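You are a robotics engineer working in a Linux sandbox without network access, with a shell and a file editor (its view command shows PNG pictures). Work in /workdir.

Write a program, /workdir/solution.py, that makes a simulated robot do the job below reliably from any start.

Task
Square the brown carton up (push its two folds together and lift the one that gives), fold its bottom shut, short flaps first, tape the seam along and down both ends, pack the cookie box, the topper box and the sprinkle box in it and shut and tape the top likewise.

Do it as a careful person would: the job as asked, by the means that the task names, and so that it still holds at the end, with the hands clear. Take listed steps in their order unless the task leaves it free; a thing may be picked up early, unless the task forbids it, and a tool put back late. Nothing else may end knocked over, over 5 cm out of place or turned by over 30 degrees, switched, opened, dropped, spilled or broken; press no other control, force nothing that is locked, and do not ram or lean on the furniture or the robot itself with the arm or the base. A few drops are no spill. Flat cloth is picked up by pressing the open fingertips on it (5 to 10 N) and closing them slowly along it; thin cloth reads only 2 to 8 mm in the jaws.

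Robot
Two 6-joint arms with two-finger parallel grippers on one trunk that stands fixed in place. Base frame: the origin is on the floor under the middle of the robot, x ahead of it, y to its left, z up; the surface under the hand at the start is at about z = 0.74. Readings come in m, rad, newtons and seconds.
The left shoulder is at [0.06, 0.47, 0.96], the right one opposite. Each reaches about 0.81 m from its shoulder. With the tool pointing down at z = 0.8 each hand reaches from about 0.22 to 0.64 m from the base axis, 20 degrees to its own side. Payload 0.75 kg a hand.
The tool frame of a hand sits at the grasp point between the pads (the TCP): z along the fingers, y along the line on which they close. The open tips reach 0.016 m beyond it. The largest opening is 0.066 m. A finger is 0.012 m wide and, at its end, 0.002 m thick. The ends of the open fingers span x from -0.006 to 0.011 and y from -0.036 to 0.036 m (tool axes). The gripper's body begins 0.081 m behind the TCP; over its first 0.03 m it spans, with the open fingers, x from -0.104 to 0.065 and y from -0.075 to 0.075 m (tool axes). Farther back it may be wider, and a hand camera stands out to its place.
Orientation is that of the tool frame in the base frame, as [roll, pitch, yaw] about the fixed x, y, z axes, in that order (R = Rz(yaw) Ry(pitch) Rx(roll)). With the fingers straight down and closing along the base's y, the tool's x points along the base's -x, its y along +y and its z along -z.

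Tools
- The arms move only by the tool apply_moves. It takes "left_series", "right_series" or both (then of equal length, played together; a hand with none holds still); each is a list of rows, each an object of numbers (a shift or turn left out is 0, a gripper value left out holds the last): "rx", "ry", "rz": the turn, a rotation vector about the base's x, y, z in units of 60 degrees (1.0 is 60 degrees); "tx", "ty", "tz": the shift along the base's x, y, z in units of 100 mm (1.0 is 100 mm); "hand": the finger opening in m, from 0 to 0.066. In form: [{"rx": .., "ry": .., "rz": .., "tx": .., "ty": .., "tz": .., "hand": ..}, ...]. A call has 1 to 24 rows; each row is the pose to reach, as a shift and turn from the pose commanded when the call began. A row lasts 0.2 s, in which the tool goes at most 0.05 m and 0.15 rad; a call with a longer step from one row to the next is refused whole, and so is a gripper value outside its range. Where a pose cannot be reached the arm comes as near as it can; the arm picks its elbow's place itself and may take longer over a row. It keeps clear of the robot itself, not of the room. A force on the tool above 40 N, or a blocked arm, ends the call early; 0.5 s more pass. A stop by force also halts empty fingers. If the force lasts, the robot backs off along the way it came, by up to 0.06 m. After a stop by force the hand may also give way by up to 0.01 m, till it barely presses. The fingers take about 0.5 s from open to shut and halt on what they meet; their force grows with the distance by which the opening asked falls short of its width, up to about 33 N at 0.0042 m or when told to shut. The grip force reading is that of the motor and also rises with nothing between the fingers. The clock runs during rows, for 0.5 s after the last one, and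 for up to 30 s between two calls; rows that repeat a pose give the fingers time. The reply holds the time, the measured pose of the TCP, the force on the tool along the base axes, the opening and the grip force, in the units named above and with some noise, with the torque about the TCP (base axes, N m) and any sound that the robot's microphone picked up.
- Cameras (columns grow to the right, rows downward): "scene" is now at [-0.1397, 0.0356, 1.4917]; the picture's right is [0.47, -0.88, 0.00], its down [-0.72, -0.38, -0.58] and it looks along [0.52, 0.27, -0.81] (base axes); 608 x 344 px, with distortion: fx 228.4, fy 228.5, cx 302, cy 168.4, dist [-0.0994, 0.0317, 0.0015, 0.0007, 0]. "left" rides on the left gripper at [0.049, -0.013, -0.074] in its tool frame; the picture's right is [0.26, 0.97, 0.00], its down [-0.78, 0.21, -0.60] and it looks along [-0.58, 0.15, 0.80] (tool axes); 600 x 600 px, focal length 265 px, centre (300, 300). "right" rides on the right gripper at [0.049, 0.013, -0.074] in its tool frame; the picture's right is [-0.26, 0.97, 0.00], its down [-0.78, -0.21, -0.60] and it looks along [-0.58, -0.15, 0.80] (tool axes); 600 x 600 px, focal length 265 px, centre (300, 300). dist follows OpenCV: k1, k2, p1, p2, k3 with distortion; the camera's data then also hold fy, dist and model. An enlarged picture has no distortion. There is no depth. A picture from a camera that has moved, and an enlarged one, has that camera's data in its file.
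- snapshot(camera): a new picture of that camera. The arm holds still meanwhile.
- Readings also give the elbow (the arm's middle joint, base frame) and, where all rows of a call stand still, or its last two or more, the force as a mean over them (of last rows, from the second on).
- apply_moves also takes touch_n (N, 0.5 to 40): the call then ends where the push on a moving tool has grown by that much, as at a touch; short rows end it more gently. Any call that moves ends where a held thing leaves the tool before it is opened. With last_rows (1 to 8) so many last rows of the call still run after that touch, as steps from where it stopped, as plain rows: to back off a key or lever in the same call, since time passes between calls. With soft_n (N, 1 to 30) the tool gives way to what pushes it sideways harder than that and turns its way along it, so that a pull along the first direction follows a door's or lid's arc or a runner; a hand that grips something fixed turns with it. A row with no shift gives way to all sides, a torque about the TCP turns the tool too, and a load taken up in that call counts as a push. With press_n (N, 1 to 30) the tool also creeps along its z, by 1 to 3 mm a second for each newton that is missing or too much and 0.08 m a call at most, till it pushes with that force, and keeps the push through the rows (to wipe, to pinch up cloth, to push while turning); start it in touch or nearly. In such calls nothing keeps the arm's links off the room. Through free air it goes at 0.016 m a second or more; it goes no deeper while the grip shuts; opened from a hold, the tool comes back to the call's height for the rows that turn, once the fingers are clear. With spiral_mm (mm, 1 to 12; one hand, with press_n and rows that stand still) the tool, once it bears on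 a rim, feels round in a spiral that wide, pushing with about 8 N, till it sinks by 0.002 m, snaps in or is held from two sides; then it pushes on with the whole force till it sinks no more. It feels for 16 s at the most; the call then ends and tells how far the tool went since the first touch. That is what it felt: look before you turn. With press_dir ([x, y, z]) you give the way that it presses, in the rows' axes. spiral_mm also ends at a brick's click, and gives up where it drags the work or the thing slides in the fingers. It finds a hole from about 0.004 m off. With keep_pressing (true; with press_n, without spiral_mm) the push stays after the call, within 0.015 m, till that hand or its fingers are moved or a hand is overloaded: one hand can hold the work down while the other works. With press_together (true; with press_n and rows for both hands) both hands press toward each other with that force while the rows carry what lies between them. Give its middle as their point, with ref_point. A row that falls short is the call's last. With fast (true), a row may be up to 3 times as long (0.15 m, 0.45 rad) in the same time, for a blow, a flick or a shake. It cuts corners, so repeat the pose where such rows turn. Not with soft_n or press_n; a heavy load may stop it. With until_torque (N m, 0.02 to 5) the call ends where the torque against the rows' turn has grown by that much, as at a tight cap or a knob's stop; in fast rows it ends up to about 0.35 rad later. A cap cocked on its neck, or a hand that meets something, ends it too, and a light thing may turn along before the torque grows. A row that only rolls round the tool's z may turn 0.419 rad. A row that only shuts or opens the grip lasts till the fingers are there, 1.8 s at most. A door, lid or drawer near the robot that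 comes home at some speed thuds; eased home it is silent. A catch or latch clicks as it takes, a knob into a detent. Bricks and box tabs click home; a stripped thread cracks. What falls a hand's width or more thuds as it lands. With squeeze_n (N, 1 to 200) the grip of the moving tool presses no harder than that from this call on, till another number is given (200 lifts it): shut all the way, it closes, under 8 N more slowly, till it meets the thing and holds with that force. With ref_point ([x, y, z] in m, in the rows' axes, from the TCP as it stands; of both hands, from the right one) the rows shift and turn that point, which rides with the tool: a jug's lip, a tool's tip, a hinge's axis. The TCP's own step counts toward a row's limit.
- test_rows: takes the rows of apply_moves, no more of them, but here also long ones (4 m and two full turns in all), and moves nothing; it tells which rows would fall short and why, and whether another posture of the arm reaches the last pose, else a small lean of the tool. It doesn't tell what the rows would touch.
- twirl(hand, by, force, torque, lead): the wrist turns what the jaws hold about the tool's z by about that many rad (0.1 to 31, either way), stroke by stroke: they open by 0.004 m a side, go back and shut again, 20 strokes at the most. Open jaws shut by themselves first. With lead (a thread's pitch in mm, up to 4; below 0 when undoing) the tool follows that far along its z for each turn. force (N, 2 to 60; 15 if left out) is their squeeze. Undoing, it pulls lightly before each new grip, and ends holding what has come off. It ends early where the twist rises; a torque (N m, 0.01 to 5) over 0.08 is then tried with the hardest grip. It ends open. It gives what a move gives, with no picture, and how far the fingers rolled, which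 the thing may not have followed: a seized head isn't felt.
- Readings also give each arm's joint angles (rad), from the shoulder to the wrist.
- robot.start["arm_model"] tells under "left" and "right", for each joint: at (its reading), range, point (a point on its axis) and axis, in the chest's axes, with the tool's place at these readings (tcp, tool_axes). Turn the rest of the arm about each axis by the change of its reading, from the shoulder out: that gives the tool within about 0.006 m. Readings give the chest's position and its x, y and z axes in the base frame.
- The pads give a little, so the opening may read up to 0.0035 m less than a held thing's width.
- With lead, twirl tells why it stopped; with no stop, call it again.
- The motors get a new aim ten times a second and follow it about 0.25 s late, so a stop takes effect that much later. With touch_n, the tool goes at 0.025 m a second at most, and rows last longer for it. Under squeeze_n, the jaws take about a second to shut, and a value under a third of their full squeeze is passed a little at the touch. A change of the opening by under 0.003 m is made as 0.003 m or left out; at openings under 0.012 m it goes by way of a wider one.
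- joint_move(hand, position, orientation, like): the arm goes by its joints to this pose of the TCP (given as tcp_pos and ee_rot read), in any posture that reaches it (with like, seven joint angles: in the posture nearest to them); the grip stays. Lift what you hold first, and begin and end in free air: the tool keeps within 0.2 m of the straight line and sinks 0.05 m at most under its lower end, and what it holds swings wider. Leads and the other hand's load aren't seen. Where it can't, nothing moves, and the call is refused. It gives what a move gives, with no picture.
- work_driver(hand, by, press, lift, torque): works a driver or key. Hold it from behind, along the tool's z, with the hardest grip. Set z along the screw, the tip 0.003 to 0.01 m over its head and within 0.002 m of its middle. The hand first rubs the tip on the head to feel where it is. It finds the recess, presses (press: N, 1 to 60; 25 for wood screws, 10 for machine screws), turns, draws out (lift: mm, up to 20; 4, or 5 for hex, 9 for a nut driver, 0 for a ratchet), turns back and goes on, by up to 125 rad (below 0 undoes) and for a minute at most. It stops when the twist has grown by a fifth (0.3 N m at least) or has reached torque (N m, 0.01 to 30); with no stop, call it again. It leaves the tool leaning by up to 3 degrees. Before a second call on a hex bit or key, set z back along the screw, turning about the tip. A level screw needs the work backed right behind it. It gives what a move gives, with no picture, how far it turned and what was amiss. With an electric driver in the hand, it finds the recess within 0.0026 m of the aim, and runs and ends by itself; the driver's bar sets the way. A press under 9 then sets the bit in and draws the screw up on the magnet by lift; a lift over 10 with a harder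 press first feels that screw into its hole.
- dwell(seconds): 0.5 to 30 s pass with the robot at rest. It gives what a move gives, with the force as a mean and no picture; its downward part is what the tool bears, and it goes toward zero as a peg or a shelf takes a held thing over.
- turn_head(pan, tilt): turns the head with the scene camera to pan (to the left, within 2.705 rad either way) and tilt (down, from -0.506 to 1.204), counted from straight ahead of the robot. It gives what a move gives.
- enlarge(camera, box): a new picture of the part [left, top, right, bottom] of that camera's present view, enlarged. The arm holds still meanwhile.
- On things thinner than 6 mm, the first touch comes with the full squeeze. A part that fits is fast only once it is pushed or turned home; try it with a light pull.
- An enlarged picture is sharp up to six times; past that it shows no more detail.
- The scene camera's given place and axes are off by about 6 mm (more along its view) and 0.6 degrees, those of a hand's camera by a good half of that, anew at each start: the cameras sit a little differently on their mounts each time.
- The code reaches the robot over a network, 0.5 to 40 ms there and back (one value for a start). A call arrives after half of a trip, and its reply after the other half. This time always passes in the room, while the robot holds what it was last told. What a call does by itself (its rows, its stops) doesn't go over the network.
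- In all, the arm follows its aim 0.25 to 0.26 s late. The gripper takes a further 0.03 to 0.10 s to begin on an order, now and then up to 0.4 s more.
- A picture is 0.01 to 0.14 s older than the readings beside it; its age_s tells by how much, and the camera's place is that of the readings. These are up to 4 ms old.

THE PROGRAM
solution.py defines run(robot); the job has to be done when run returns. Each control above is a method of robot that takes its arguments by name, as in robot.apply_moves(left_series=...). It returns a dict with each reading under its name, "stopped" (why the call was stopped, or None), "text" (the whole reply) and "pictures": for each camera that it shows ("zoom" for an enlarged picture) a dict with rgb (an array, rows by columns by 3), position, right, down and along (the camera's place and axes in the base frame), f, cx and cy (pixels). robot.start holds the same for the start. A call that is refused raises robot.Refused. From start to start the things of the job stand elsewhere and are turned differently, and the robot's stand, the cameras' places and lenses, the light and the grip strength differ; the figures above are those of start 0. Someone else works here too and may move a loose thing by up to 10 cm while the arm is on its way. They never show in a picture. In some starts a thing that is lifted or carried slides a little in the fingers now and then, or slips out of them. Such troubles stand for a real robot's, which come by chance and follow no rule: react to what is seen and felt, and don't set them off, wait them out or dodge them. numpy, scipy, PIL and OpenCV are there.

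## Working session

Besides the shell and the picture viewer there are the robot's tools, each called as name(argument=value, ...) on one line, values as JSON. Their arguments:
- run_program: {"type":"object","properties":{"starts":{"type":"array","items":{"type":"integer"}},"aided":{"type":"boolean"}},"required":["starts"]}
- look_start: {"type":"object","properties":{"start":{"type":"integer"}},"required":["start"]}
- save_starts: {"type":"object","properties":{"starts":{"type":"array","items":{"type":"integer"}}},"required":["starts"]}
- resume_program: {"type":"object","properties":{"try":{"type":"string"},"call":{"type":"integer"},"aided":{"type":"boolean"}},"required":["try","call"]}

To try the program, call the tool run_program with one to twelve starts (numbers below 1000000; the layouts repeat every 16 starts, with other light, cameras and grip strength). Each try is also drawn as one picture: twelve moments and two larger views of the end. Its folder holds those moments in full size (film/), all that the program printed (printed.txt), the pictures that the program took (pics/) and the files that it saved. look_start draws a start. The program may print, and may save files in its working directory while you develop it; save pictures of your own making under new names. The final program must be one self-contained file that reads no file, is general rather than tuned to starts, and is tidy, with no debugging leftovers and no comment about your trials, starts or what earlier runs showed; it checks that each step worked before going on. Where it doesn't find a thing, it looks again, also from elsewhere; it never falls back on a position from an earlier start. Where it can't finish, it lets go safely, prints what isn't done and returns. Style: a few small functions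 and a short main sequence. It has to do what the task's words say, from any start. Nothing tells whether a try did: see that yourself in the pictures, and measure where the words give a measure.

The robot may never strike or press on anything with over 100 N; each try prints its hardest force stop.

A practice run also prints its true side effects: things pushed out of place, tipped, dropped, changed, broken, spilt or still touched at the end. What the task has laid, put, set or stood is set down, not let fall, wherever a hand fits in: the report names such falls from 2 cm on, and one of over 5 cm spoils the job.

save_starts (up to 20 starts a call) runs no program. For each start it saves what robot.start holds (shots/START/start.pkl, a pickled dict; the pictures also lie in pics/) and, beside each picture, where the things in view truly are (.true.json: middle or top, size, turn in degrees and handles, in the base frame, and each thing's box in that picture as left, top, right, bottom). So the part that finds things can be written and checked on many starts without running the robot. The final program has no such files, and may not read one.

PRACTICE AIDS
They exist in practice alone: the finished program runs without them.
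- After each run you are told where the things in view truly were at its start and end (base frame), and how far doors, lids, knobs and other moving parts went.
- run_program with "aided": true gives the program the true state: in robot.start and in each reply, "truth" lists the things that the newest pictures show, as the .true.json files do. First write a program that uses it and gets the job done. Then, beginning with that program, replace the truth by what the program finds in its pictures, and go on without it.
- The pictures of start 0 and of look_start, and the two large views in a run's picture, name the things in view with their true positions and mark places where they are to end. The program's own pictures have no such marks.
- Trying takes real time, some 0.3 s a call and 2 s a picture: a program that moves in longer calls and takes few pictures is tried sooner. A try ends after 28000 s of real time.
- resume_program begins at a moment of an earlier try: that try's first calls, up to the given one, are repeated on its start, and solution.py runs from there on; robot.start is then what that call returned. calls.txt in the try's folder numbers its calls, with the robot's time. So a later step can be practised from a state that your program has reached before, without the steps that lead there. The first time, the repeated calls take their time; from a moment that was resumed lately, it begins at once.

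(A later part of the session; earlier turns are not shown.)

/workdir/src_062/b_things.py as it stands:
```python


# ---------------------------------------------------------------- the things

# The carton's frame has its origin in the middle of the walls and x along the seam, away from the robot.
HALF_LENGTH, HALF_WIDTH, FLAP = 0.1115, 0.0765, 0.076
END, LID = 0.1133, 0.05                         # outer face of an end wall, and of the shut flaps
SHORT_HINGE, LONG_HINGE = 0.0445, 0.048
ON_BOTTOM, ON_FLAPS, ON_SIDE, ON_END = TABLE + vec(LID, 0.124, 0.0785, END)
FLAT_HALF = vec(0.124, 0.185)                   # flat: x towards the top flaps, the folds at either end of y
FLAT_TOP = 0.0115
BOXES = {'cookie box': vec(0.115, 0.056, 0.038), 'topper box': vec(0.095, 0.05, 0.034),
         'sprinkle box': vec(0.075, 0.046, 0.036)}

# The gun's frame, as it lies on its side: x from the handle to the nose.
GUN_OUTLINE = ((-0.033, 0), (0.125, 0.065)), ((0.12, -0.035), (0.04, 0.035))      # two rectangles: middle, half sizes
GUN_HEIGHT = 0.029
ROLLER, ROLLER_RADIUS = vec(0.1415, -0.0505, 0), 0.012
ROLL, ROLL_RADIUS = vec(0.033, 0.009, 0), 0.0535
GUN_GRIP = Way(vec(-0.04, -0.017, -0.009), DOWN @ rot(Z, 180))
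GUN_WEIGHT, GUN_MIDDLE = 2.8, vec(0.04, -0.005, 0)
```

```bash
cd /workdir; cat src/b_things.py | tail -5; cat src/c_see.py
```

```text
ON_ITS_SIDE, UPSIDE_DOWN, ON_ITS_EDGE = range(3)
ROLLER, ROLLER_RADIUS = vec(0.1415, -0.0505, 0), 0.012
ROLL, ROLL_RADIUS = vec(0.033, 0.009, 0), 0.0535
GUN_GRIP = Way(vec(-0.04, -0.017, -0.009), DOWN @ rot(Z, 180))
GUN_WEIGHT, GUN_MIDDLE = 2.8, vec(0.04, -0.005, 0)


# ---------------------------------------------------------------- pictures

# Tints as the logarithms of red and of blue over green, against the white of the table.
WHITE, CARD, TAPE, RED, BLUE, GREEN, DARK = range(7)
TINTS = np.array([(0, 0), (0.2, -0.3), (0.42, -0.75), (0.85, -0.1), (-0.3, 0.45), (-0.42, -0.55)], np.float32)
BOX_COLOURS = dict(zip(BOXES, (RED, BLUE, GREEN)))
BROWN = (CARD, TAPE)


class Camera:
    """The camera of a picture, whose mount is off by a turn and a shift."""

    def __init__(self, picture, mount):
        axes = np.array([picture[key] for key in ('right', 'down', 'along')])
        self.axes, self.position = turn(mount[:3]) @ axes, picture['position'] + mount[3:] @ axes
        self.focus, self.middle = vec(picture['f'], picture.get('fy', picture['f'])), vec(picture['cx'], picture['cy']) - 0.5
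        self.picture, self.size = picture, vec(*picture['rgb'].shape[1::-1])

    def pixels(self, points):
        local = (np.reshape(points, (-1, 3)) - self.position) @ self.axes.T
        flat = local[:, :2] / np.maximum(local[:, 2:], 0.01)
        if 'dist' in self.picture:
            flat = cv2.projectPoints(np.insert(flat, 2, 1, 1), 0 * Z, 0 * Z, np.eye(3), vec(*self.picture['dist']))[0][:, 0]
        return flat * self.focus + self.middle

    def per_metre(self, point):
        return self.focus[0] / ((point - self.position) @ self.axes[2])


class View(Camera):
    """A picture with its pixels sorted by colour."""

    def __init__(self, picture, mount):
        super().__init__(picture, mount)
        rgb = cv2.GaussianBlur(picture['rgb'].astype(np.float32), (0, 0), 0.6)
        logs, unclipped = np.log(rgb + 3), rgb.max(-1) < 250
        logs -= np.median(logs[unclipped & (rgb[..., 2] >= np.percentile(rgb[unclipped, 2], 85))], 0)
        self.light, self.tint = logs[..., 1], logs[..., ::2] - logs[..., 1:2]
        self.colour = np.argmin(np.square(self.tint[:, :, None] - TINTS).sum(-1), -1)
        self.colour[(self.colour == WHITE) & (self.light < -0.85)] = DARK
        self.colour[rgb[..., 1] > 240] = WHITE
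        slope = np.linalg.norm(np.gradient(cv2.GaussianBlur(np.log(rgb + 15), (0, 0), 0.8), axis=(0, 1)), axis=(0, 3))
        self.edges = (np.tanh(slope / 0.08) - 0.3) * (cv2.erode(np.uint8(self.colour == DARK), np.ones((3, 3))) == 0)

    def sample(self, image, points):
        """The image's values at a grid of points."""
        where = self.pixels(points).reshape(*points.shape[:2], 2).astype(np.float32)
        return cv2.remap(image.astype(np.float32), where, None, cv2.INTER_LINEAR)

    def paint(self, parts):
        """Draw convex parts (corners, colours) over one another, each with its number."""
        canvas = np.zeros(self.colour.shape, np.uint8)
        for number, (corners, _) in enumerate(parts, 1):
            hull = cv2.convexHull((np.clip(self.pixels(corners), -2000, 2000) * 16).round().astype(np.int32))
            cv2.fillConvexPoly(canvas, hull, number, shift=4)
        return canvas

    def fit(self, model, guesses, steps, hiding=(DARK,), edges=0, held_back=0):
        """The values for which the model's parts best cover their colours, and how well they do, from 0 to 1.

        `edges` weighs how well their outlines lie on edges, `held_back` how near the values stay to the first guess.
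        """
        votes = np.array([np.select([np.isin(self.colour, colours), np.isin(self.colour, hiding)], [1, 0], -1) * bool(colours)
                          for _, colours in [(None, ()), *model(*guesses[0])]], np.int8)

        def cover(canvas, window=np.s_[:, :]):
            return np.take_along_axis(votes[:, window[0], window[1]], canvas[window][None], 0)[0]

        def score(values):
            canvas = self.paint(model(*values))
            left, top, width, height = cv2.boundingRect(canvas)
            window = np.s_[max(0, top - 1):top + height + 1, max(0, left - 1):left + width + 1]
            total = cover(canvas, window).sum() - np.sum(np.square(np.subtract(values, guesses[0]) / steps) * held_back)
            if edges:
                total += edges * self.edges[window][cv2.morphologyEx(canvas[window], cv2.MORPH_GRADIENT, np.ones((3, 3))) > 0].sum()
            return total

        rough = max((climb(score, guess, steps, (2, 1, 0.5)) for guess in guesses), key=score)
        best = climb(score, rough, steps, (1, 0.5, 0.25, 0.12, 0.06))
        canvas = self.paint(model(*best))
        inside = cover(canvas)[votes.any((1, 2))[canvas]]
        rim = votes[1][(cv2.dilate(canvas, np.ones((11, 11))) > 0) & (cv2.dilate(canvas, np.ones((5, 5))) == 0)]
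        return best, (inside > 0).sum() / max(1, (inside != 0).sum(), 0.4 * len(inside)) - (rim > 0).sum() / max(1, len(rim))


def climb(score, start, steps, scales):
    """Pattern search along each value, and along mixtures of them."""
    values, top = np.array(start, float), score(start)
    mixtures = np.random.default_rng(0).normal(0, 0.7, (len(scales), 2 * len(steps), len(steps)))
    for scale, mixture in zip(scales, mixtures):
        for _ in range(12):
            before = top
            for move in np.vstack([np.eye(len(steps)), mixture]) * steps * scale:
                for other in (values + move, values - move):
                    if (value := score(other)) > top:
                        values, top = other, value
                        break
            if top == before:
                break
    return values


def grid(xs, ys, z):
    return np.stack(np.broadcast_arrays(xs[:, None], ys, z), -1)


def block(low, high):
    return np.array([(x, y, z) for x in (low[0], high[0]) for y in (low[1], high[1]) for z in (low[2], high[2])], float)


def drum(middle, size, low, high):
    return np.array([vec(*middle[:2], z) + size * vec(cos(a), sin(a), 0) for a in range(0, 360, 20) for z in (low, high)])


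def placed(parts, centre, R):
    return [(centre + corners @ R.T, colours) for corners, colours in parts]


def standing(parts, height):
    """The model of a thing that stands with its origin at a height, by x, y and its turn."""
    return lambda x, y, yaw: placed(parts, vec(x, y, height), rot(Z, yaw))


# ---------------------------------------------------------------- what the things look like

def box_parts(name):
    half = BOXES[name] / 2
    label = half * (0.88, 0.82, 1)
    return [(block(-half, half), (BOX_COLOURS[name],)), (block(label * (-1, -1, 1), label), ())]


FLAT_PARTS = [(block((*-FLAT_HALF, 0), (*FLAT_HALF, FLAT_TOP - 0.002)), BROWN)]
HANDLE_PART = block((-0.153, -0.028, -0.02), (-0.028, -0.006, 0.02)), (RED,)
GUN_PARTS = [(drum(ROLL, ROLL_RADIUS, -0.025, 0.025), ()), HANDLE_PART, (drum(ROLL, ROLL_RADIUS, 0.025, 0.025), (TAPE,)),
             (drum(ROLL, 0.038, 0.025, 0.025), (RED,))]
FALLEN_GUN_PARTS = [HANDLE_PART, (drum(ROLL, ROLL_RADIUS, -0.025, 0.025), (TAPE, CARD))]
GUN_LIES = [GUN_PARTS, placed(FALLEN_GUN_PARTS + [(drum(ROLL, ROLL_RADIUS, -0.025, -0.025), ())], 0 * Z, rot(X, 180)),
            placed(FALLEN_GUN_PARTS, 0.017 * Z, rot(Y, -6.7) @ rot(X, 90))]
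STRAND = np.array([(*end, z) for end in ((0.08, 0.035), (0.131, -0.0565)) for z in (-0.025, 0.025)])
HELD_GUN_PARTS = [HANDLE_PART, (STRAND, (TAPE,)), (drum(ROLLER, ROLLER_RADIUS, -0.025, 0.025), (TAPE,)),
                  (drum(ROLLER, ROLLER_RADIUS, 0.025, 0.025), (DARK, CARD)), (drum(ROLL, ROLL_RADIUS, -0.025, 0.025), (TAPE,)),
                  (drum(ROLL, ROLL_RADIUS, 0.025, 0.025), (CARD, WHITE)), (drum(ROLL, 0.038, 0.025, 0.025), (RED,))]


def carton_parts(low, high, skew, flaps=()):
    """The walls from one height to another, out of square by an angle, and flaps (outward, angle) on them."""
    shear = np.array([[1, sin(skew), 0], [0, cos(skew), 0], [0, 0, 1]])
    parts = [block((-END, -HALF_WIDTH - 0.002, low), (END, HALF_WIDTH + 0.002, high))]
    for out, angle in flaps:
        half = HALF_WIDTH - 0.004 if out[0] else HALF_LENGTH - 0.002
        parts.append(np.array([on_flap(Spot(0 * Z, 0), out, angle, rho, off, along) for rho in (0, FLAP)
                               for off in (-0.002, 0.002) for along in (-half, half)]))
    return [(corners @ shear.T, BROWN) for corners in parts]


# For each thing: its parts by the way it lies, the height of its origin, the colours that give it away, its size, what may hide it.
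LOOKS = {'gun': (GUN_LIES, TABLE + GUN_HEIGHT, (TAPE,), 0.1, (DARK, CARD)), 'flat': ([FLAT_PARTS], TABLE, (CARD,), 0.17, (DARK,)),
         **{name: ([box_parts(name)], TABLE + size[2] / 2, (BOX_COLOURS[name],), 0.07, (DARK, *BROWN)) for name, size in BOXES.items()}}
TIPS = LONG_HINGE + FLAP
# For each state: the height of the carton's middle, how it is tipped over, and its parts by skew and by flap angles.
SHAPES = {
    'tube': (None, rot(X, 90), lambda skew, *_: carton_parts(-TIPS, TIPS, skew)),
    'open': (ON_FLAPS, np.eye(3), lambda skew, *_: carton_parts(-TIPS, TIPS, skew)),
    'tucked': (ON_FLAPS, np.eye(3), lambda skew, a, b: carton_parts(-TIPS, LONG_HINGE, skew, ((Y, a), (-Y, b)))),
    'bottom shut': (ON_FLAPS, np.eye(3), lambda skew, *_: carton_parts(-TIPS, LID, skew)),
    'on end': (ON_END, rot(Y, -90), lambda *_: carton_parts(-LID, TIPS, 0)),
    'upright': (ON_BOTTOM, np.eye(3), lambda _, a, b: carton_parts(-LID, LONG_HINGE, 0, ((Y, a), (-Y, b), (X, 0), (-X, 0)))),
    'top shut': (ON_BOTTOM, np.eye(3), lambda *_: carton_parts(-LID, LID, 0)),
}


def carton_model(state):
    height, tipped, parts = SHAPES[state]

    def model(x, y, yaw, skew, a, b):
        z = height or TABLE + 0.002 + HALF_WIDTH * cos(skew)
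        return placed(parts(skew, a, b), vec(x, y, z), rot(Z, yaw) @ tipped)

    return model


# ---------------------------------------------------------------- looking

TABLE_MIDDLE, HEAD = vec(0.46, 0.06, TABLE), dict(pan=0.1, tilt=0.95)


def turn_head(b, **aim):
    b.call('turn_head', **aim)
    b.scene = b.call('snapshot', camera='scene')['pictures']['scene']


def scene_view(b, centre, half):
    """An enlarged picture round a point, which shows `half` above and below it."""
    camera = Camera(b.scene, b.mount['scene'])
    middle, reach = camera.pixels(centre)[0], half * camera.per_metre(centre) * camera.size / camera.size[1]
    box = [*np.maximum(0, middle - reach), *np.minimum(camera.size, middle + reach)]
    return View(b.call('enlarge', camera='scene', box=list(map(int, box)))['pictures']['zoom'], b.mount['scene'])


def hand_view(b, hand):
    picture, read, true = b.call('snapshot', camera=hand)['pictures'][hand], b.arm[hand].as_read(), b.arm[hand].pose()
    R = true.R @ read.R.T
    return View({**picture, 'position': true.p + R @ (picture['position'] - read.p),
                 **{key: R @ picture[key] for key in ('right', 'down', 'along')}}, b.mount[hand])


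def views(b, centre, half):
    """One look after another: close round a point, at the whole table, from the hands, with the head turned."""
    yield scene_view(b, centre, half)
    yield scene_view(b, TABLE_MIDDLE, 0.33)
    for hand in sorted(SIDE, key=lambda hand: radius(hand, centre)):
        yield hand_view(b, hand)
    for pan in (0.6, -0.4):
        turn_head(b, **{**HEAD, 'pan': pan})
        view = scene_view(b, TABLE_MIDDLE, 0.4)
        turn_head(b, **HEAD)
        yield view


def likely_places(b, view, colours, size, height):
    """The three places on the work table where the colours fill a square of this size best."""
    points = grid(np.arange(0.2, 0.78, 0.004), np.arange(b.right_end, 0.6, 0.004), height)
    share = cv2.GaussianBlur(view.sample(np.isin(view.colour, colours), points), (0, 0), size / 0.012)
    for _ in range(3):
        place = points.reshape(-1, 3)[np.argmax(share)]
        share[np.linalg.norm(points - place, axis=-1) < size] = 0
        yield place


def match(b, view, name):
    """Where a box, the gun or the flat carton is in this view, or None."""
    lies, height, colours, size, hiding = LOOKS[name]
    if name in BOXES and 'gun' in b.at:
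        view.colour[view.paint(placed(GUN_LIES[b.at['gun'].lie], b.at['gun'].c, b.at['gun'].R)) > 0] = DARK
    nearby = [(*b.at[name].c[:2], b.at[name].yaw)] if name in b.at else []
    anywhere = ((*place[:2], yaw) for place in likely_places(b, view, colours, size, height)
                for yaw in range(0, 360 if name == 'gun' else 180, 30))
    for guesses, count, good in ((nearby, 1, 0.75), (chain(nearby, anywhere), len(lies), 0.62)):
        if guesses := list(guesses):
            fits = [view.fit(standing(parts, height), guesses, (size / 10, size / 10, 7), hiding) for parts in lies[:count]]
            lie, ((x, y, yaw), quality) = max(enumerate(fits), key=lambda fit: fit[1][1])
            seen(b, name, (x, y, yaw, lie), quality)
            if quality > good:
                spot = Spot(vec(x, y, height), wrap(yaw), lie)
                return bottom_first(view, spot) if name == 'flat' else spot


def bottom_first(view, flat):
    """Turn the flat carton's frame so that its short wall, which the slots between the flaps mark off, is on the left."""
    def darkness(y):
        along = np.concatenate([np.linspace(0.06, 0.115, 12) * side for side in (-1, 1)])
        return view.sample(view.light, flat.c + grid(along, y + np.linspace(-0.01, 0.01, 21), FLAT_TOP) @ flat.R.T).min(1).mean()

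    return flat if darkness(0.035) < darkness(-0.035) else Spot(flat.c, wrap(flat.yaw + 180))


def find(b, name, first=None):
    """Look for a box, the gun or the flat carton till it is seen, and keep its place."""
    for view in chain([first] if first else [], views(b, b.at[name].c if name in b.at else TABLE_MIDDLE, LOOKS[name][3] + 0.06)):
        if spot := match(b, view, name):
            b.at[name] = spot
            return spot
    raise Trouble(f'the {name} is nowhere to be seen')


def look_at_table(b, *names):
    view = scene_view(b, TABLE_MIDDLE, 0.3)
    for name in names:
        find(b, name, view)
    return view


def close_look(b, hand, name):
    """The place of a thing that a hand is about to take, if possible as its own camera sees it; None if it was moved."""
    known = b.at[name]
    for look in (lambda: hand_view(b, hand), lambda: scene_view(b, known.c, 0.16))[name == 'gun':]:
        spot = match(b, look(), name)
        if spot and spot.near(known, 0.018, 10):
            return spot


Sight = namedtuple('Sight', 'state spot skew flaps quality')


def fit_carton(b, view, state, places, turns):
    known = b.at['carton']
    guesses = [(*place[:2], known.yaw + yaw, 0, -b.splay, -b.splay) for place in places for yaw in turns]
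    (x, y, yaw, skew, *flaps), quality = view.fit(carton_model(state), guesses, (0.01, 0.01, 4, 4, 8, 8),
                                                 (DARK, RED, BLUE, GREEN), held_back=(0, 0, 0, 5, 5, 5))
    return Sight(state, Spot(vec(x, y, SHAPES[state][0] or ON_SIDE), known.yaw + wrap(yaw - known.yaw, 180)), skew, flaps, quality)


def find_carton(b, *states):
    """Where the opened carton is, and in which of the states; its turn is taken to be near the one last known."""
    known = b.at['carton'].c
    for view in views(b, known, 0.2):
        for places, turns in (([known], [0]), ([known, *likely_places(b, view, (CARD,), 0.15, known[2])][:3], (0, -45, 45, 90))):
            sight = max((fit_carton(b, view, state, places, turns) for state in states), key=lambda other: other.quality)
            if sight.quality > 0.93:
                break
        seen(b, 'carton', sight, sight.quality)
        if sight.quality > 0.75:
            b.at['carton'] = sight.spot
            return sight
    raise Trouble('the carton is not seen as it should be: ' + ' or '.join(states))


def seen_inside(b, hand, name):
    """Whether the camera of a hand over the open carton sees the box in it."""
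    view, carton = hand_view(b, hand), b.at['carton']
    inside = carton.c + grid(np.linspace(-0.1, 0.1, 100), np.linspace(-0.07, 0.07, 70), 0) @ carton.R.T
    share = view.sample(view.colour == BOX_COLOURS[name], inside).mean()
    seen(b, 'inside', share, 0)
    return share > 0.015


def find_roller(b, point, G):
    """The true place and turn of the held gun's roller, which is at the height of the point and near it, turned about as G.

    The carton's place is brought up to date from the same picture.
    """
    def turned(lean, twist):
        return G @ rot(Z, lean) @ rot(Y, twist)

    def model(x, y, *angles):
        return placed(HELD_GUN_PARTS, vec(x, y, point[2]) - turned(*angles) @ ROLLER, turned(*angles))

    carton, guesses = b.at['carton'], [(*point[:2] + shift, 0, 0) for shift in product((0, -0.015, 0.015), repeat=2)]
    view = scene_view(b, point + G @ (ROLL - ROLLER) * 0.8, 0.16)
    gun, quality = view.fit(model, guesses, (0.005, 0.005, 2, 3), edges=3, held_back=(0, 0, 60, 8))
    seen(b, 'roller', gun, quality)
    if quality < 0.45 or abs(gun[3]) > 25:
        raise Trouble('the gun does not sit in the hand as it should')
    view.colour[cv2.dilate(view.paint(model(*gun)), np.ones((9, 9))) > 0] = DARK
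    (x, y, yaw), _ = view.fit(standing(carton_parts(TABLE - carton.c[2], LID, 0), carton.c[2]), [(*carton.c[:2], carton.yaw)],
                              (0.01, 0.01, 3), held_back=(100, 100, 300))
    b.at['carton'] = Spot(vec(x, y, carton.c[2]), yaw)
    return vec(*gun[:2], point[2]), turned(*gun[2:])


def shows_tape(view, carton, lane):
    """Whether at all these points of the seam or a wall the middle is redder and glossier than the card on either side."""
    def shade(*bands):
        ys = np.concatenate([np.linspace(*band, 8) for band in bands])
        points = carton.c + (lane[:, None] + ys[:, None] * Y) @ carton.R.T
        return np.median(view.sample(view.tint[..., 0] + 0.3 * view.light, points), 1)

    seen(0, 'tape', shade((-0.016, 0.016)) - shade((-0.06, -0.038), (0.038, 0.06)), 0)
    return np.min(shade((-0.016, 0.016)) - shade((-0.06, -0.038), (0.038, 0.06))) > 0.04


# ---------------------------------------------------------------- bringing the arms and the camera to agree

SIGHTINGS = ((0.3, 0.07, 1.04, 20, 90), (0.3, 0.07, 1.04, 70, 90), (0.46, 0.07, 0.88, 70, 90), (0.3, 0.07, 0.87, 25, 50),
             (0.46, 0.27, 0.87, 25, 50), (0.33, 0.24, 0.98, 65, 90))      # fingertip x, y, z; the hand's lean and its heading
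SEEN_TIP, TIP_SHIFT = vec(0.006, 0, 0.013), vec(0, 0.0034)      # the tip in the tool's frame; as the hand's own camera sees it
ERROR_SIZES = np.concatenate([[0.007] * 3, [0.004, 0.004, 0.007], *[np.radians([0.7, 0.4, 0.4, 1.6, 1.5, 0.1])] * 2])


def tip_pixel(view, pose):
    """The dark pixel that lies farthest along the shut fingers, or None."""
    point = pose.p + pose.R @ SEEN_TIP
    (expected, behind), scale = view.pixels([point, point - 0.02 * pose.R[:, 2]]), view.per_metre(point)
    dark = cv2.morphologyEx(np.uint8((view.light < -1) & (view.colour == DARK)), cv2.MORPH_OPEN, np.ones((3, 3)))
    _, patches, sizes, _ = cv2.connectedComponentsWithStats(dark)
    pixels = np.argwhere(dark & (sizes[patches, 4] > (0.025 * scale) ** 2))[:, ::-1]
    pixels, along = pixels[np.linalg.norm(pixels - expected, axis=1) < 0.045 * scale], unit(expected - behind)
    if len(pixels):
        return pixels[pixels @ along > (pixels @ along).max() - 0.002 * scale].mean(0) + 0.002 * scale * along


def calibrate(b):
    """Show the fingertips to the scene camera, and work out how its mount and the arms' joints are off."""
    sightings = []
    for x, y, z, lean, towards in SIGHTINGS:
        b.both(lambda hand: [tip(vec(x, SIDE[hand] * y, z), rot(Z, SIDE[hand] * (towards - 90)) @ rot(X, -SIDE[hand] * lean) @ DOWN, 0)],
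               speed=0.24, hold=1)
        view = scene_view(b, vec(x, 0, z), max(0.13, 0.6 * y + 0.04))
        for k, arm in enumerate(b.arm.values()):
            if (pixel := tip_pixel(view, arm.pose())) is not None:
                sightings.append((k, Arm(arm.hand, arm.reading), view.picture, pixel))

    def misses(errors):
        for k, arm, picture, pixel in sightings:
            arm.offset, camera = errors[6 + 6 * k:12 + 6 * k], Camera(picture, errors[:6])
            pose = arm.pose()
            yield (camera.pixels(pose.p + pose.R @ SEEN_TIP)[0] - pixel) / camera.per_metre(pose.p)

    errors = ERROR_SIZES * least_squares(lambda u: np.concatenate([0.5 * u, *[miss / 0.002 for miss in misses(u * ERROR_SIZES)]]),
                                         0 * ERROR_SIZES, loss='soft_l1', diff_step=None).x
    seen(b, 'calibration', errors, list(misses(errors)))
    if sum(np.linalg.norm(miss) < 0.004 for miss in misses(errors)) < 9:
        raise Trouble('the fingertips are not seen where the arms are')
    b.mount['scene'], b.arm['left'].offset, b.arm['right'].offset = errors.reshape(3, 6)


def calibrate_hands(b):
    """Each hand's camera is off by as much as it sees its fingertips shifted, each wrist as it sees the flat carton turned."""
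    flat = b.at['flat']
    b.both(lambda hand: [Way(vec(0.31, 0.02 + 0.12 * SIDE[hand], 1.0), DOWN, 0)], hold=1)
    for hand, arm in b.arm.items():
        view, pose = hand_view(b, hand), arm.pose()
        (_, _, yaw), quality = view.fit(standing(FLAT_PARTS, TABLE), [(*flat.c[:2], flat.yaw)], (0.01, 0.01, 3))
        seen(b, 'roll', yaw - flat.yaw, quality)
        if (pixel := tip_pixel(view, pose)) is not None:
            shift = (view.pixels(pose.p + pose.R @ SEEN_TIP)[0] - pixel) / view.per_metre(pose.p)
            seen(b, 'tip', shift, 0)
            b.mount[hand][3:5] = (shift - TIP_SHIFT) * (np.linalg.norm(shift - TIP_SHIFT) < 0.012)
        if quality > 0.7 and abs(yaw - flat.yaw) < 10:
            arm.offset[5] -= SIDE[hand] * np.radians(yaw - flat.yaw)


def survey(b):
    """Get the arms and the cameras to agree, and find the things and the table's near edge."""
    turn_head(b, **HEAD)
    b.park()
    calibrate(b)
    b.park()
    b.right_end = -0.5
    view = look_at_table(b, 'gun')
    b.gun_home, b.right_end = b.at['gun'], b.at['gun'].c[1] - 0.11
    for name in ('flat', *BOXES):
        find(b, name, view)
    xs = np.arange(0.34, 0.15, -0.004)
    dark = view.sample(view.colour == DARK, grid(xs, np.arange(-0.25, 0.4, 0.005), TABLE)).mean(1)
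    b.edge = xs[np.argmax(np.append(dark[:-1] > 0.35, True))]
    calibrate_hands(b)
    b.park()
```

```bash
cd /workdir; cat src/d_steps.py
```

```text
# ---------------------------------------------------------------- making room

PACKING_ROOM, PICKING_REACH = vec(0.175, 0.19), 0.57      # kept free round the carton; from a shoulder to a box


def clearance(points, zones):
    """Least distance of table points from the rectangles (spot, half sizes); below 0 inside one."""
    return np.min([(np.abs((points - spot.c[:2]) @ spot.R[:2, :2]) - half).max(-1) for spot, half in zones], 0)


def obstacles(b, but):
    """Rectangles for what stands on the table and for what lies beyond its free part."""
    halves = {'flat': FLAT_HALF, 'carton': vec(END, HALF_WIDTH), **{name: size[:2] / 2 + 0.008 for name, size in BOXES.items()}}
    zones = [(b.at[name], half) for name, half in halves.items() if name in b.at and name != but]
    zones += [(Spot(b.at['gun'].at(*middle), b.at['gun'].yaw), vec(*half)) for middle, half in GUN_OUTLINE if but != 'gun']
    return zones + [(Spot(vec(b.edge - 0.99, 0, 0), 0), 1), (Spot(vec(0, 1.58, 0), 0), 1),
                    (Spot(vec(1.64, 0.115, 0), 0), vec(1, 0.23))]


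def nearer_hand(point):
    return min(SIDE, key=lambda hand: radius(hand, point))


def free_place(b, name, keep_out, reach):
    """The nearest place for a box that is out of the zones and within reach, by a clear straight way."""
    box, solid = b.at[name], obstacles(b, name)
    outline = np.array([box.at(x, y)[:2] - box.c[:2] for x in np.linspace(-0.5, 0.5, 5) * BOXES[name][0]
                        for y in vec(-0.5, 0.5) * BOXES[name][1]])
    if clearance(box.c[:2] + outline, keep_out).min() > 0 and radius(nearer_hand(box.c), box.c) < reach + 0.01:
        return box
    shifts = np.mgrid[-24:25, -24:25].reshape(2, -1).T * 0.01
    goals, ways = box.c[:2] + shifts, box.c[:2] + shifts * np.linspace(0.1, 1, 8)[:, None, None]
    squeeze = np.maximum(0, 0.012 - clearance(goals[:, None] + outline, keep_out + solid).min(-1))
    bump = np.maximum(0, -clearance(ways[:, :, None] + outline, solid).min((0, 2)))
    stretch = np.maximum(0, np.linalg.norm(goals - SHOULDER[nearer_hand(box.c)][:2], axis=1) - reach)
    cost = np.linalg.norm(shifts, axis=1) + 12 * (squeeze + bump + stretch)
    return Spot(vec(*goals[np.argmin(cost)], box.c[2]), box.yaw)


def reaching(hand, point, least=0):
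    """Tool axes that lean towards the shoulder as far as it takes to reach the point."""
    lean = np.degrees(np.arcsin(np.clip((radius(hand, point) - 0.545) / 0.216, sin(least), sin(48 if point[2] < TABLE + 0.045 else 65))))
    return outward(hand, point) @ rot(Y, -lean)


def drag(b, tracks, press):
    """Press a fingertip of each hand named on the first point of its track and draw it through the others."""
    def finger(hand, point, up, push):
        R = reaching(hand, point, 20 * (len(tracks) - 1))
        return tip(point + (up + 0.009 * np.hypot(*R[:2, 2])) * Z, R, 0, push)

    def ways(part, up=0.0, force=0.0):
        return {hand: [finger(hand, point, up, force * (0.4 * unit(track[-1] - track[0]) * (len(track[part]) > 1) - Z))
                       for point in track[part]] for hand, track in tracks.items()}

    first, last = slice(0, 1), slice(-1, None)
    b.move({hand: ways(first, 0.1)[hand] + ways(first, 0.02)[hand] for hand in tracks})
    b.move(ways(first, 0, press), speed=0.06, touching=True)
    note(b, 'pressed')
    b.move(ways(slice(None), 0, press), speed=0.08, touching=True)
    note(b, 'drawn')
    b.move({hand: ways(last)[hand] + ways(last, 0.1)[hand] for hand in tracks})
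    b.park(*tracks)


def make_room(b, names, keep_out, reach):
    """Slide boxes out of the zones, and to within reach. The finger goes deeper on one that did not follow it."""
    depth = dict.fromkeys(names, 0.001)
    for _ in range(8):
        goals = {name: free_place(b, name, keep_out, reach) for name in names}
        names_left = [name for name in names if not goals[name].near(b.at[name], 0.015, 360)]
        if not names_left:
            return
        name = names_left[0]
        start, way = b.at[name], goals[name].c - b.at[name].c
        top = start.c + Z * (BOXES[name][2] / 2 - depth[name]) - 0.003 * unit(way)
        drag(b, {nearer_hand(top): np.linspace(top, top + way, 4)}, 5)
        b.at[name] = goals[name]
        look_at_table(b, *names)
        if b.at[name].near(start, np.linalg.norm(way) / 2, 360):
            depth[name] = min(0.009, depth[name] + 0.004)


def work_place(b):
    """Where the bottom is taped: both hands reach it there, and it is clear of the gun."""
    return Spot(vec(max(0.37, b.edge + 0.095), max(0.01, b.gun_home.c[1] + 0.235), ON_FLAPS), -27)


def packing_place(b):
    return Spot(vec(max(0.355, b.edge + 0.085), max(0.02, b.gun_home.c[1] + 0.235), ON_BOTTOM), -18)


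def squaring_place(b):
    """Where the flat carton is opened: its folds face the hands, with room for the right one beside the gun."""
    return Spot(vec(0.41, max(-0.125, b.gun_home.c[1] + 0.125) + FLAT_HALF[1], TABLE), 0)


def flat_contacts(start, goal):
    """A point on the flat carton for each hand: well apart, and as near to the shoulders as can be."""
    points = [(x, y, FLAT_TOP) for x in (-0.085, -0.025, 0.025, 0.085) for y in np.linspace(-0.14, 0.14, 7)]

    def cost(pair):
        ends = [[spot.at(*point) for point in pair] for spot in (start, goal)]
        crowding = sum(max(0, 0.17 - left[1] + right[1]) for left, right in ends)
        return 5 * crowding + sum(max(0.45, *[radius(hand, end[k]) for end in ends]) ** 4
                                  for k, hand in enumerate(SIDE)) - 0.1 * np.hypot(*np.subtract(*pair)[:2])

    return dict(zip(SIDE, min(((left, right) for left in points for right in points), key=cost)))


def lay_out(b):
    """Slide the flat carton to where it is opened, and the boxes out of its way."""
    goal = squaring_place(b)
    keep_out = [(b.at['flat'].toward(goal, share), FLAT_HALF - 0.01) for share in (0.25, 0.5, 0.75)]
    keep_out += [(goal, FLAT_HALF), (Spot(goal.at(-0.02, 0.04), 0), vec(0.055, 0.31)), (work_place(b), PACKING_ROOM),
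                 (packing_place(b), PACKING_ROOM)]
    make_room(b, BOXES, keep_out, PICKING_REACH)
    for _ in range(9):
        flat = b.at['flat']
        if flat.near(goal, 0.014, 3.5):
            return
        stage = flat.toward(goal, min(1, 35 / (abs(wrap(goal.yaw - flat.yaw)) + 1e-6)))
        drag(b, {hand: [flat.toward(stage, share).at(*point) for share in np.linspace(0, 1, 4)]
                 for hand, point in flat_contacts(flat, stage).items()}, 8)
        b.at['flat'] = stage
        look_at_table(b, 'flat', *BOXES)
    raise Trouble('the flat carton does not come to lie before the hands')


# ---------------------------------------------------------------- squaring the carton up

# The left and the right fingertip above the table as they push the folds; a carton that stays flat is met otherwise next time.
TIP_HEIGHTS = np.array([(2.1, 7.4), (1.3, 8.2), (2.9, 7.4), (1.0, 6.6), (2.1, 8.8)]) / 1000


def square_up(b):
    """Push the two folds together, lift the right one, and bend it on beyond square so that it stays."""
    flat, out, up = b.at['flat'], {hand: 0.02 for hand in SIDE}, {hand: 0.0 for hand in SIDE}

    def fold(hand, angle=0, inward=0.0, down=0.0, above=0.0):
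        """The hand's way with the carton opened by an angle. From 65 degrees on the right one cups its corner."""
        if hand == 'left':
            lean, gap, shift = np.interp(angle, (35, 65), (45, 52)), 0, vec(0, 0, np.interp(angle, (35, 65), (0, 0.012)))
        else:
            lean, gap = np.interp(angle, (30, 65, 115, 135), (10, 45, 45, 52)), np.interp(angle, (65, 85), (0, 0.036))
            shift = vec(0, 0.15 * (1 - cos(angle)), max(0, 0.15 * sin(angle) - 0.004))
            shift += gap * vec(0, sin(lean) * np.tan(np.radians(90.1 - angle)) + cos(lean) / 2, -sin(lean) / 2)
        point = vec(-0.02, SIDE[hand] * (FLAT_HALF[1] + out[hand]), up[hand] + above) + shift
        return tip(flat.at(*point), leaning(flat, SIDE[hand] * Y, lean), gap, flat.R @ vec(0, -SIDE[hand] * inward, -down))

    def settle(values, axis, share=1.0):
        for hand in SIDE:
            values[hand] -= share * b.arm[hand].lag() @ (flat.R @ axis(hand))

    def play(steps, speed):
        b.both(lambda hand: [fold(hand, *step) for step in steps], speed=speed, touching=True)

    b.both(lambda hand: [fold(hand, above=0.1), fold(hand, above=0.02)])
    play([(0, 0, 0, -0.007)], 0.06)
    b.both(lambda hand: [moved(b.arm[hand].want, -(b.arm[hand].lag()[2] + 0.001) * Z)], touching=True)
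    for hand, height in zip(SIDE, TIP_HEIGHTS[b.tries % len(TIP_HEIGHTS)]):
        up[hand], out[hand] = b.arm[hand].fingertip()[2] - TABLE + height, 0.012
    play([(0, 0, 0, 0.003), (0,)], 0.06)
    settle(up, lambda hand: Z, -0.7)
    out.update(left=0.0, right=0.0)
    play([(0,), (0, 8), (0, 18)], 0.06)
    settle(out, lambda hand: SIDE[hand] * Y)
    note(b, 'edge', 'up %.1f %.1f out %.1f %.1f' % (up['left'] * 1000, up['right'] * 1000, out['left'] * 1000, out['right'] * 1000))
    play([(0, 18), (7, 18), (14, 12), (25, 8), (35, 8)], 0.045)
    spread = (b.arm['right'].lag() - b.arm['left'].lag()) @ flat.R[:, 1]
    note(b, 'opened 35', 'spread %.1f' % (spread * 1000))
    if not -0.014 < spread < 0.013:
        play([(20, 10), (7, 10), (0, 6)] if spread > 0 else [], 0.06)
        b.both(lambda hand: [moved(b.arm[hand].want, vec(0, 0.02 * SIDE[hand], up)) for up in (0.005, 0.16)])
        raise Trouble('the carton did not open')
    play([(45, 5), (55, 4), (65, 4)], 0.07)
    note(b, 'opened 65')
    play([(72, 3), (79, 3), (86, 3, 2), (95, 3, 3)], 0.06)
    b.go('right', fold('right', 95, 2, 9), touching=True)
    note(b, 'opened 95')
    up['right'] -= b.arm['right'].lag()[2]
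    b.go('left', moved(b.arm['left'].want, vec(0, 0.05, 0.02)), moved(b.arm['left'].want, vec(0, 0.11, 0.17)))
    note(b, 'alone')
    b.go('right', *[fold('right', angle, 1.5, down) for angle, down in ((95, 9), (105, 7), (115, 5), (125, 4), (135, 4))],
         speed=0.08, hold=20, touching=True)
    note(b, 'overbent')
    b.go('right', *[fold('right', angle) for angle in range(125, 74, -10)], speed=0.1, touching=True)
    b.go('right', moved(b.arm['right'].want, vec(0, -0.06, 0.05)))
    b.park()


def open_carton(b):
    if 'flat' in b.at:
        look_at_table(b, 'flat', *BOXES)
        lay_out(b)
        square_up(b)
        flat = b.at.pop('flat')
        b.at['carton'] = Spot(flat.at(0, FLAT_HALF[1] - HALF_LENGTH, HALF_WIDTH), flat.yaw - 90)
    if abs(find_carton(b, 'tube').skew) > 15:
        raise Trouble('the carton does not stay square')


def tip_up(b, lying, pinches, swing, goal):
    """Pinch upright flaps of the carton, which lies with them towards the robot, and turn it till they point up.

    The swing's stops are (share of the way to the goal, height of the carton's middle, angle).
    """
    def holding(spot, pitch=0, gap=None):
        R = spot.R @ rot(Y, pitch)
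        return {hand: Way(spot.c + R @ point, R @ rot(Y, -57) @ DOWN, gap) for hand, point in pinches.items()}

    def play(*stops, **how):
        b.move({hand: [stop[hand] for stop in stops] for hand in pinches}, **how)

    def swing_on():
        stops = [holding(Spot(vec(*lying.toward(goal, share).c[:2], up), lying.toward(goal, share).yaw), pitch)
                 for share, up, pitch in swing]
        nearest = np.argmax([np.trace(stop['right'].R.T @ b.arm['right'].want.R) for stop in stops])
        play(*stops[nearest:], speed=0.15, touching=True)
        note(b, 'swung')
        b.put_down = None
        play(holding(goal, 90), speed=0.05, touching=True)
        play(holding(goal, 90, 0.04), hold=1, touching=True)
        b.move({hand: [within_reach(hand, Way(way.p + vec(-0.01, 0, 0.06), rot(Y, -20) @ way.R))]
                for hand, way in holding(goal, 90).items()})

    b.move({hand: [Way(way.p + vec(-0.03, 0, 0.15), rot(Y, 20) @ way.R, OPEN), moved(way, lying.R @ vec(-0.06, 0, 0.05)),
                   moved(way, lying.R @ vec(-0.045, 0, 0.02))] for hand, way in holding(lying, gap=OPEN).items()})
    play(holding(lying), speed=0.08)
    play(holding(lying, gap=0), hold=2, touching=True)
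    note(b, 'pinched')
    if not all(0.001 < b.arm[hand].gap() < 0.008 for hand in pinches):
        raise Trouble('the flaps are not between the fingers')
    b.put_down = swing_on, *pinches
    swing_on()
    b.park(*pinches)


def tucking_place(b):
    return Spot(vec(max(0.34, b.edge + 0.07), 0, ON_FLAPS), -90)


def stand_on_flaps(b, carton):
    """Take the lying carton by its short bottom flaps and stand it on its top flaps."""
    swing = ((0.15, ON_SIDE + 0.06, 8), (0.7, ON_FLAPS + 0.05, 45), (1, ON_FLAPS + 0.03, 80), (1, ON_FLAPS + 0.012, 90))
    tip_up(b, Spot(carton.c, carton.yaw + 90), {hand: vec(-0.105, side * HALF_LENGTH, 0.022) for hand, side in SIDE.items()},
           swing, Spot(tucking_place(b).c, 0))
    b.at['carton'] = tucking_place(b)


def turn_carton(b, step, before, after):
    """Bring the carton from one way of standing to another, unless it is seen to be there already."""
    sight = find_carton(b, before, after)
    if sight.state == before:
        step(b, sight.spot)
        if find_carton(b, before, after).state != after:
            raise Trouble('the carton did not turn over')


# ---------------------------------------------------------------- flaps

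def on_flap(carton, out, angle, rho, off=0.004, along=0.0):
    """A point rho from the hinge of the upper flap on the wall that faces `out`, and `off` from its outer face.

    The flap's angle is 0 when it stands up and 90 when it is shut; `along` runs beside the hinge, as y for a
    short flap and as x for a long one.
    """
    short = abs(out[0]) > 0.5
    hinge = out * HALF_LENGTH + SHORT_HINGE * Z + along * Y if short else out * HALF_WIDTH + LONG_HINGE * Z + along * X
    return carton.at(*hinge + rho * (cos(angle) * Z - sin(angle) * out) + off * (cos(angle) * out + sin(angle) * Z))


def leaning(carton, out, degrees):
    """Tool axes that close along the carton's y, with the wrist leaning towards `out`."""
    return carton.R @ rot(np.cross(Z, out), degrees) @ DOWN


def crease_push(carton, out, angle, rho, splayed=False):
    """The force that it takes to fold a flap on, in or out, at this angle; a fresh crease resists most at 25 degrees."""
    moment = np.sign(angle) * np.interp(abs(angle), (0, 10, 20, 35, 75), (0, 0.27, 0.43, 0.43, 0.28))
    if splayed:
        moment = np.interp(angle, (-40, 10), (0, 0.28))
    return carton.R @ (-cos(angle) * out - sin(angle) * Z) * moment / rho * (0.68 if abs(out[0]) > 0.5 else 1)


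def tuck_bottom_flaps(b):
    """Bend both short flaps far into the carton, which stands crosswise, so that they spring back to level."""
    carton = bring(b, 'open', tucking_place(b), 0.03, 12).spot

    def finger(hand, angle, rho, lean, off=0.004, effort=0.0):
        out = -SIDE[hand] * X
        return tip(on_flap(carton, out, angle, rho, off), leaning(carton, out, lean) @ rot(Z, -90), 0,
                   effort * crease_push(carton, out, angle, rho))

    b.both(lambda hand: [finger(hand, 0, 0.11, 22, 0.04), finger(hand, 0, 0.055, 22, 0.025)])
    bend = [(angle, 0.055, 22) for angle in (0, 10, 20, 35, 50, 70)] + [(90, 0.048, 15), (110, 0.042, 10), (135, 0.037, 5)]
    b.both(lambda hand: [finger(hand, *step, effort=1) for step in bend] + [finger(hand, 160, 0.034, 2, effort=1.6)],
           speed=0.07, touching=True)
    b.call('dwell', seconds=8)
    note(b, 'tucked')
    b.expect_near(0.02, 'a short flap does not go down')
    b.both(lambda hand: [finger(hand, 130, 0.035, 5), finger(hand, 90, 0.045, 10, 0.02), finger(hand, 90, 0.03, 15, 0.11)],
           touching=True)
    b.park()


def pinching(carton, hand, angle=0, along=0.0, push=0 * Z):
    """The way of a hand whose fingers lie on both faces of its long flap."""
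    out = SIDE[hand] * Y
    return Way(on_flap(carton, out, angle, 0.058, 0, along), leaning(carton, out, -angle), None, wrench(push, 0 * Z))


def pinch(b, hand, way):
    b.go(hand, within_reach(hand, moved(way, 0.02 * Z - 0.05 * way.R[:, 2], 0.045)), moved(way, -0.035 * way.R[:, 2]), way)
    b.grip(hand, 0)
    if not 0.001 < b.arm[hand].gap() < 0.008:
        raise Trouble('the long flap is not between the fingers')


def unpinch(b, hand):
    b.grip(hand, 0.04)
    b.go(hand, moved(b.arm[hand].want, -0.055 * b.arm[hand].want.R[:, 2]))


def bring(b, state, goal, distance, degrees):
    """Draw the standing carton by its right long flap till it is near the goal, and tell how it stands."""
    for _ in range(4):
        sight = find_carton(b, state)
        if sight.spot.near(goal, distance, degrees):
            return sight
        angle = sight.flaps[1] if sight.flaps[1] < -12 and state == 'upright' else 0
        ways = [pinching(sight.spot.toward(goal, share), 'right', angle) for share in np.linspace(0, 1, 5)]
        pinch(b, 'right', ways[0])
        b.go('right', *[moved(way, 0.001 * Z) for way in ways[1:]], speed=0.12, touching=True)
        b.at['carton'] = goal
        unpinch(b, 'right')
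        b.park('right')
    raise Trouble('the carton does not follow the hand')


HOLD_AT, LONG_RHO, HOLD_PUSH = -0.072, 0.048, 13      # the left hand on the long flaps: x, from the hinge, force


def on_long_flap(carton, hand, along, angle=90, rho=LONG_RHO, off=0.004, push=0 * Z):
    out = SIDE[hand] * Y
    return tip(on_flap(carton, out, angle, rho, off, along), leaning(carton, out, max(35, 35 - angle / 3)), 0, push)


def fold_long_flap(b, carton, hand, along, start=0):
    """Fold the hand's long flap shut from the angle at which it stands; the other hand braces the carton."""
    def folding(angle):
        rho = np.interp(angle, (35, 80), (LONG_RHO if start else 0.061, LONG_RHO))
        effort = np.interp(angle, (35, 65), (1.2 + 0.25 * b.tries, 1))
        return on_long_flap(carton, hand, along, angle, rho, push=effort * crease_push(carton, SIDE[hand] * Y, angle, rho, start < 0))

    b.go(hand, *[on_long_flap(carton, hand, along, angle, 0.125, 0.03) for angle in (start / 2, start)],
         on_long_flap(carton, hand, along, start, LONG_RHO if start else 0.061, 0.025))
    b.braced(hand, *map(folding, (*range(start, 0, 15), 0, 10, 20, 35, 50, 65, 80)),
             on_long_flap(carton, hand, along, push=-11 * Z), speed=0.07)
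    note(b, hand + ' shut')
    b.expect_near(0.018, 'a long flap does not go down', hand)


def hold_shut(b, carton):
    """The left hand presses both long flaps down, its fingers astride the seam."""
    pressing = tip(carton.at(HOLD_AT, 0, LID + 0.0015), carton.R @ rot(Y, -20) @ DOWN, 0.06, -HOLD_PUSH * Z)
    if not b.holding:
        b.go('left', *[within_reach('left', moved(pressing, carton.R @ vec(0, y, z), OPEN)) for y, z in ((0.15, 0.1), (0, 0.065))])
    b.go('left', pressing, speed=0.06, touching=True)
    b.holding = True


def release(b, carton):
    if b.holding:
        b.holding = False
        b.go('left', moved(b.arm['left'].want, 0.02 * Z), moved(b.arm['left'].want, carton.R @ vec(-0.05, 0.17, 0.07), 0.04))


def take_over(b, carton):
    """The left hand spreads its fingers from its flap over both, which frees the right hand."""
    along = (b.arm['right'].want.p - carton.c) @ carton.R[:, 0]
    b.go('right', *[on_long_flap(carton, 'right', x, 84, push=-3 * Z) for x in (along, 0.03)],
         on_long_flap(carton, 'right', 0.03, push=-8 * Z), speed=0.08, touching=True)
    note(b, 'slid')
    point = on_flap(carton, Y, 90, LONG_RHO, 0.003, HOLD_AT)
    ways = []
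    for share in (0.25, 0.5, 0.75, 1):
        R, gap = carton.R @ rot(Y, -20 * share) @ rot(X, -35 * (1 - share)) @ DOWN, 0.06 * share
        ways.append(tip(point - R[:, 1] * gap / 2, R, gap, -5 * Z))
    b.go('left', *ways, speed=0.05, touching=True)
    b.holding, b.rips, b.bare = True, 0, list(TAPING)
    hold_shut(b, carton)
    b.go('right', moved(b.arm['right'].want, carton.R @ vec(0, -0.04, 0.08)))
    b.park('right')
    note(b, 'held')


def shut_bottom(b):
    """Fold both long flaps over the short ones and hold them down."""
    carton = bring(b, 'tucked', work_place(b), 0.018 + 0.015 * b.tries, 5 + 4 * b.tries).spot
    pinch(b, 'right', pinching(carton, 'right', 0, -0.04))
    fold_long_flap(b, carton, 'left', HOLD_AT)
    unpinch(b, 'right')
    fold_long_flap(b, carton, 'right', HOLD_AT + 0.02)
    take_over(b, carton)
```

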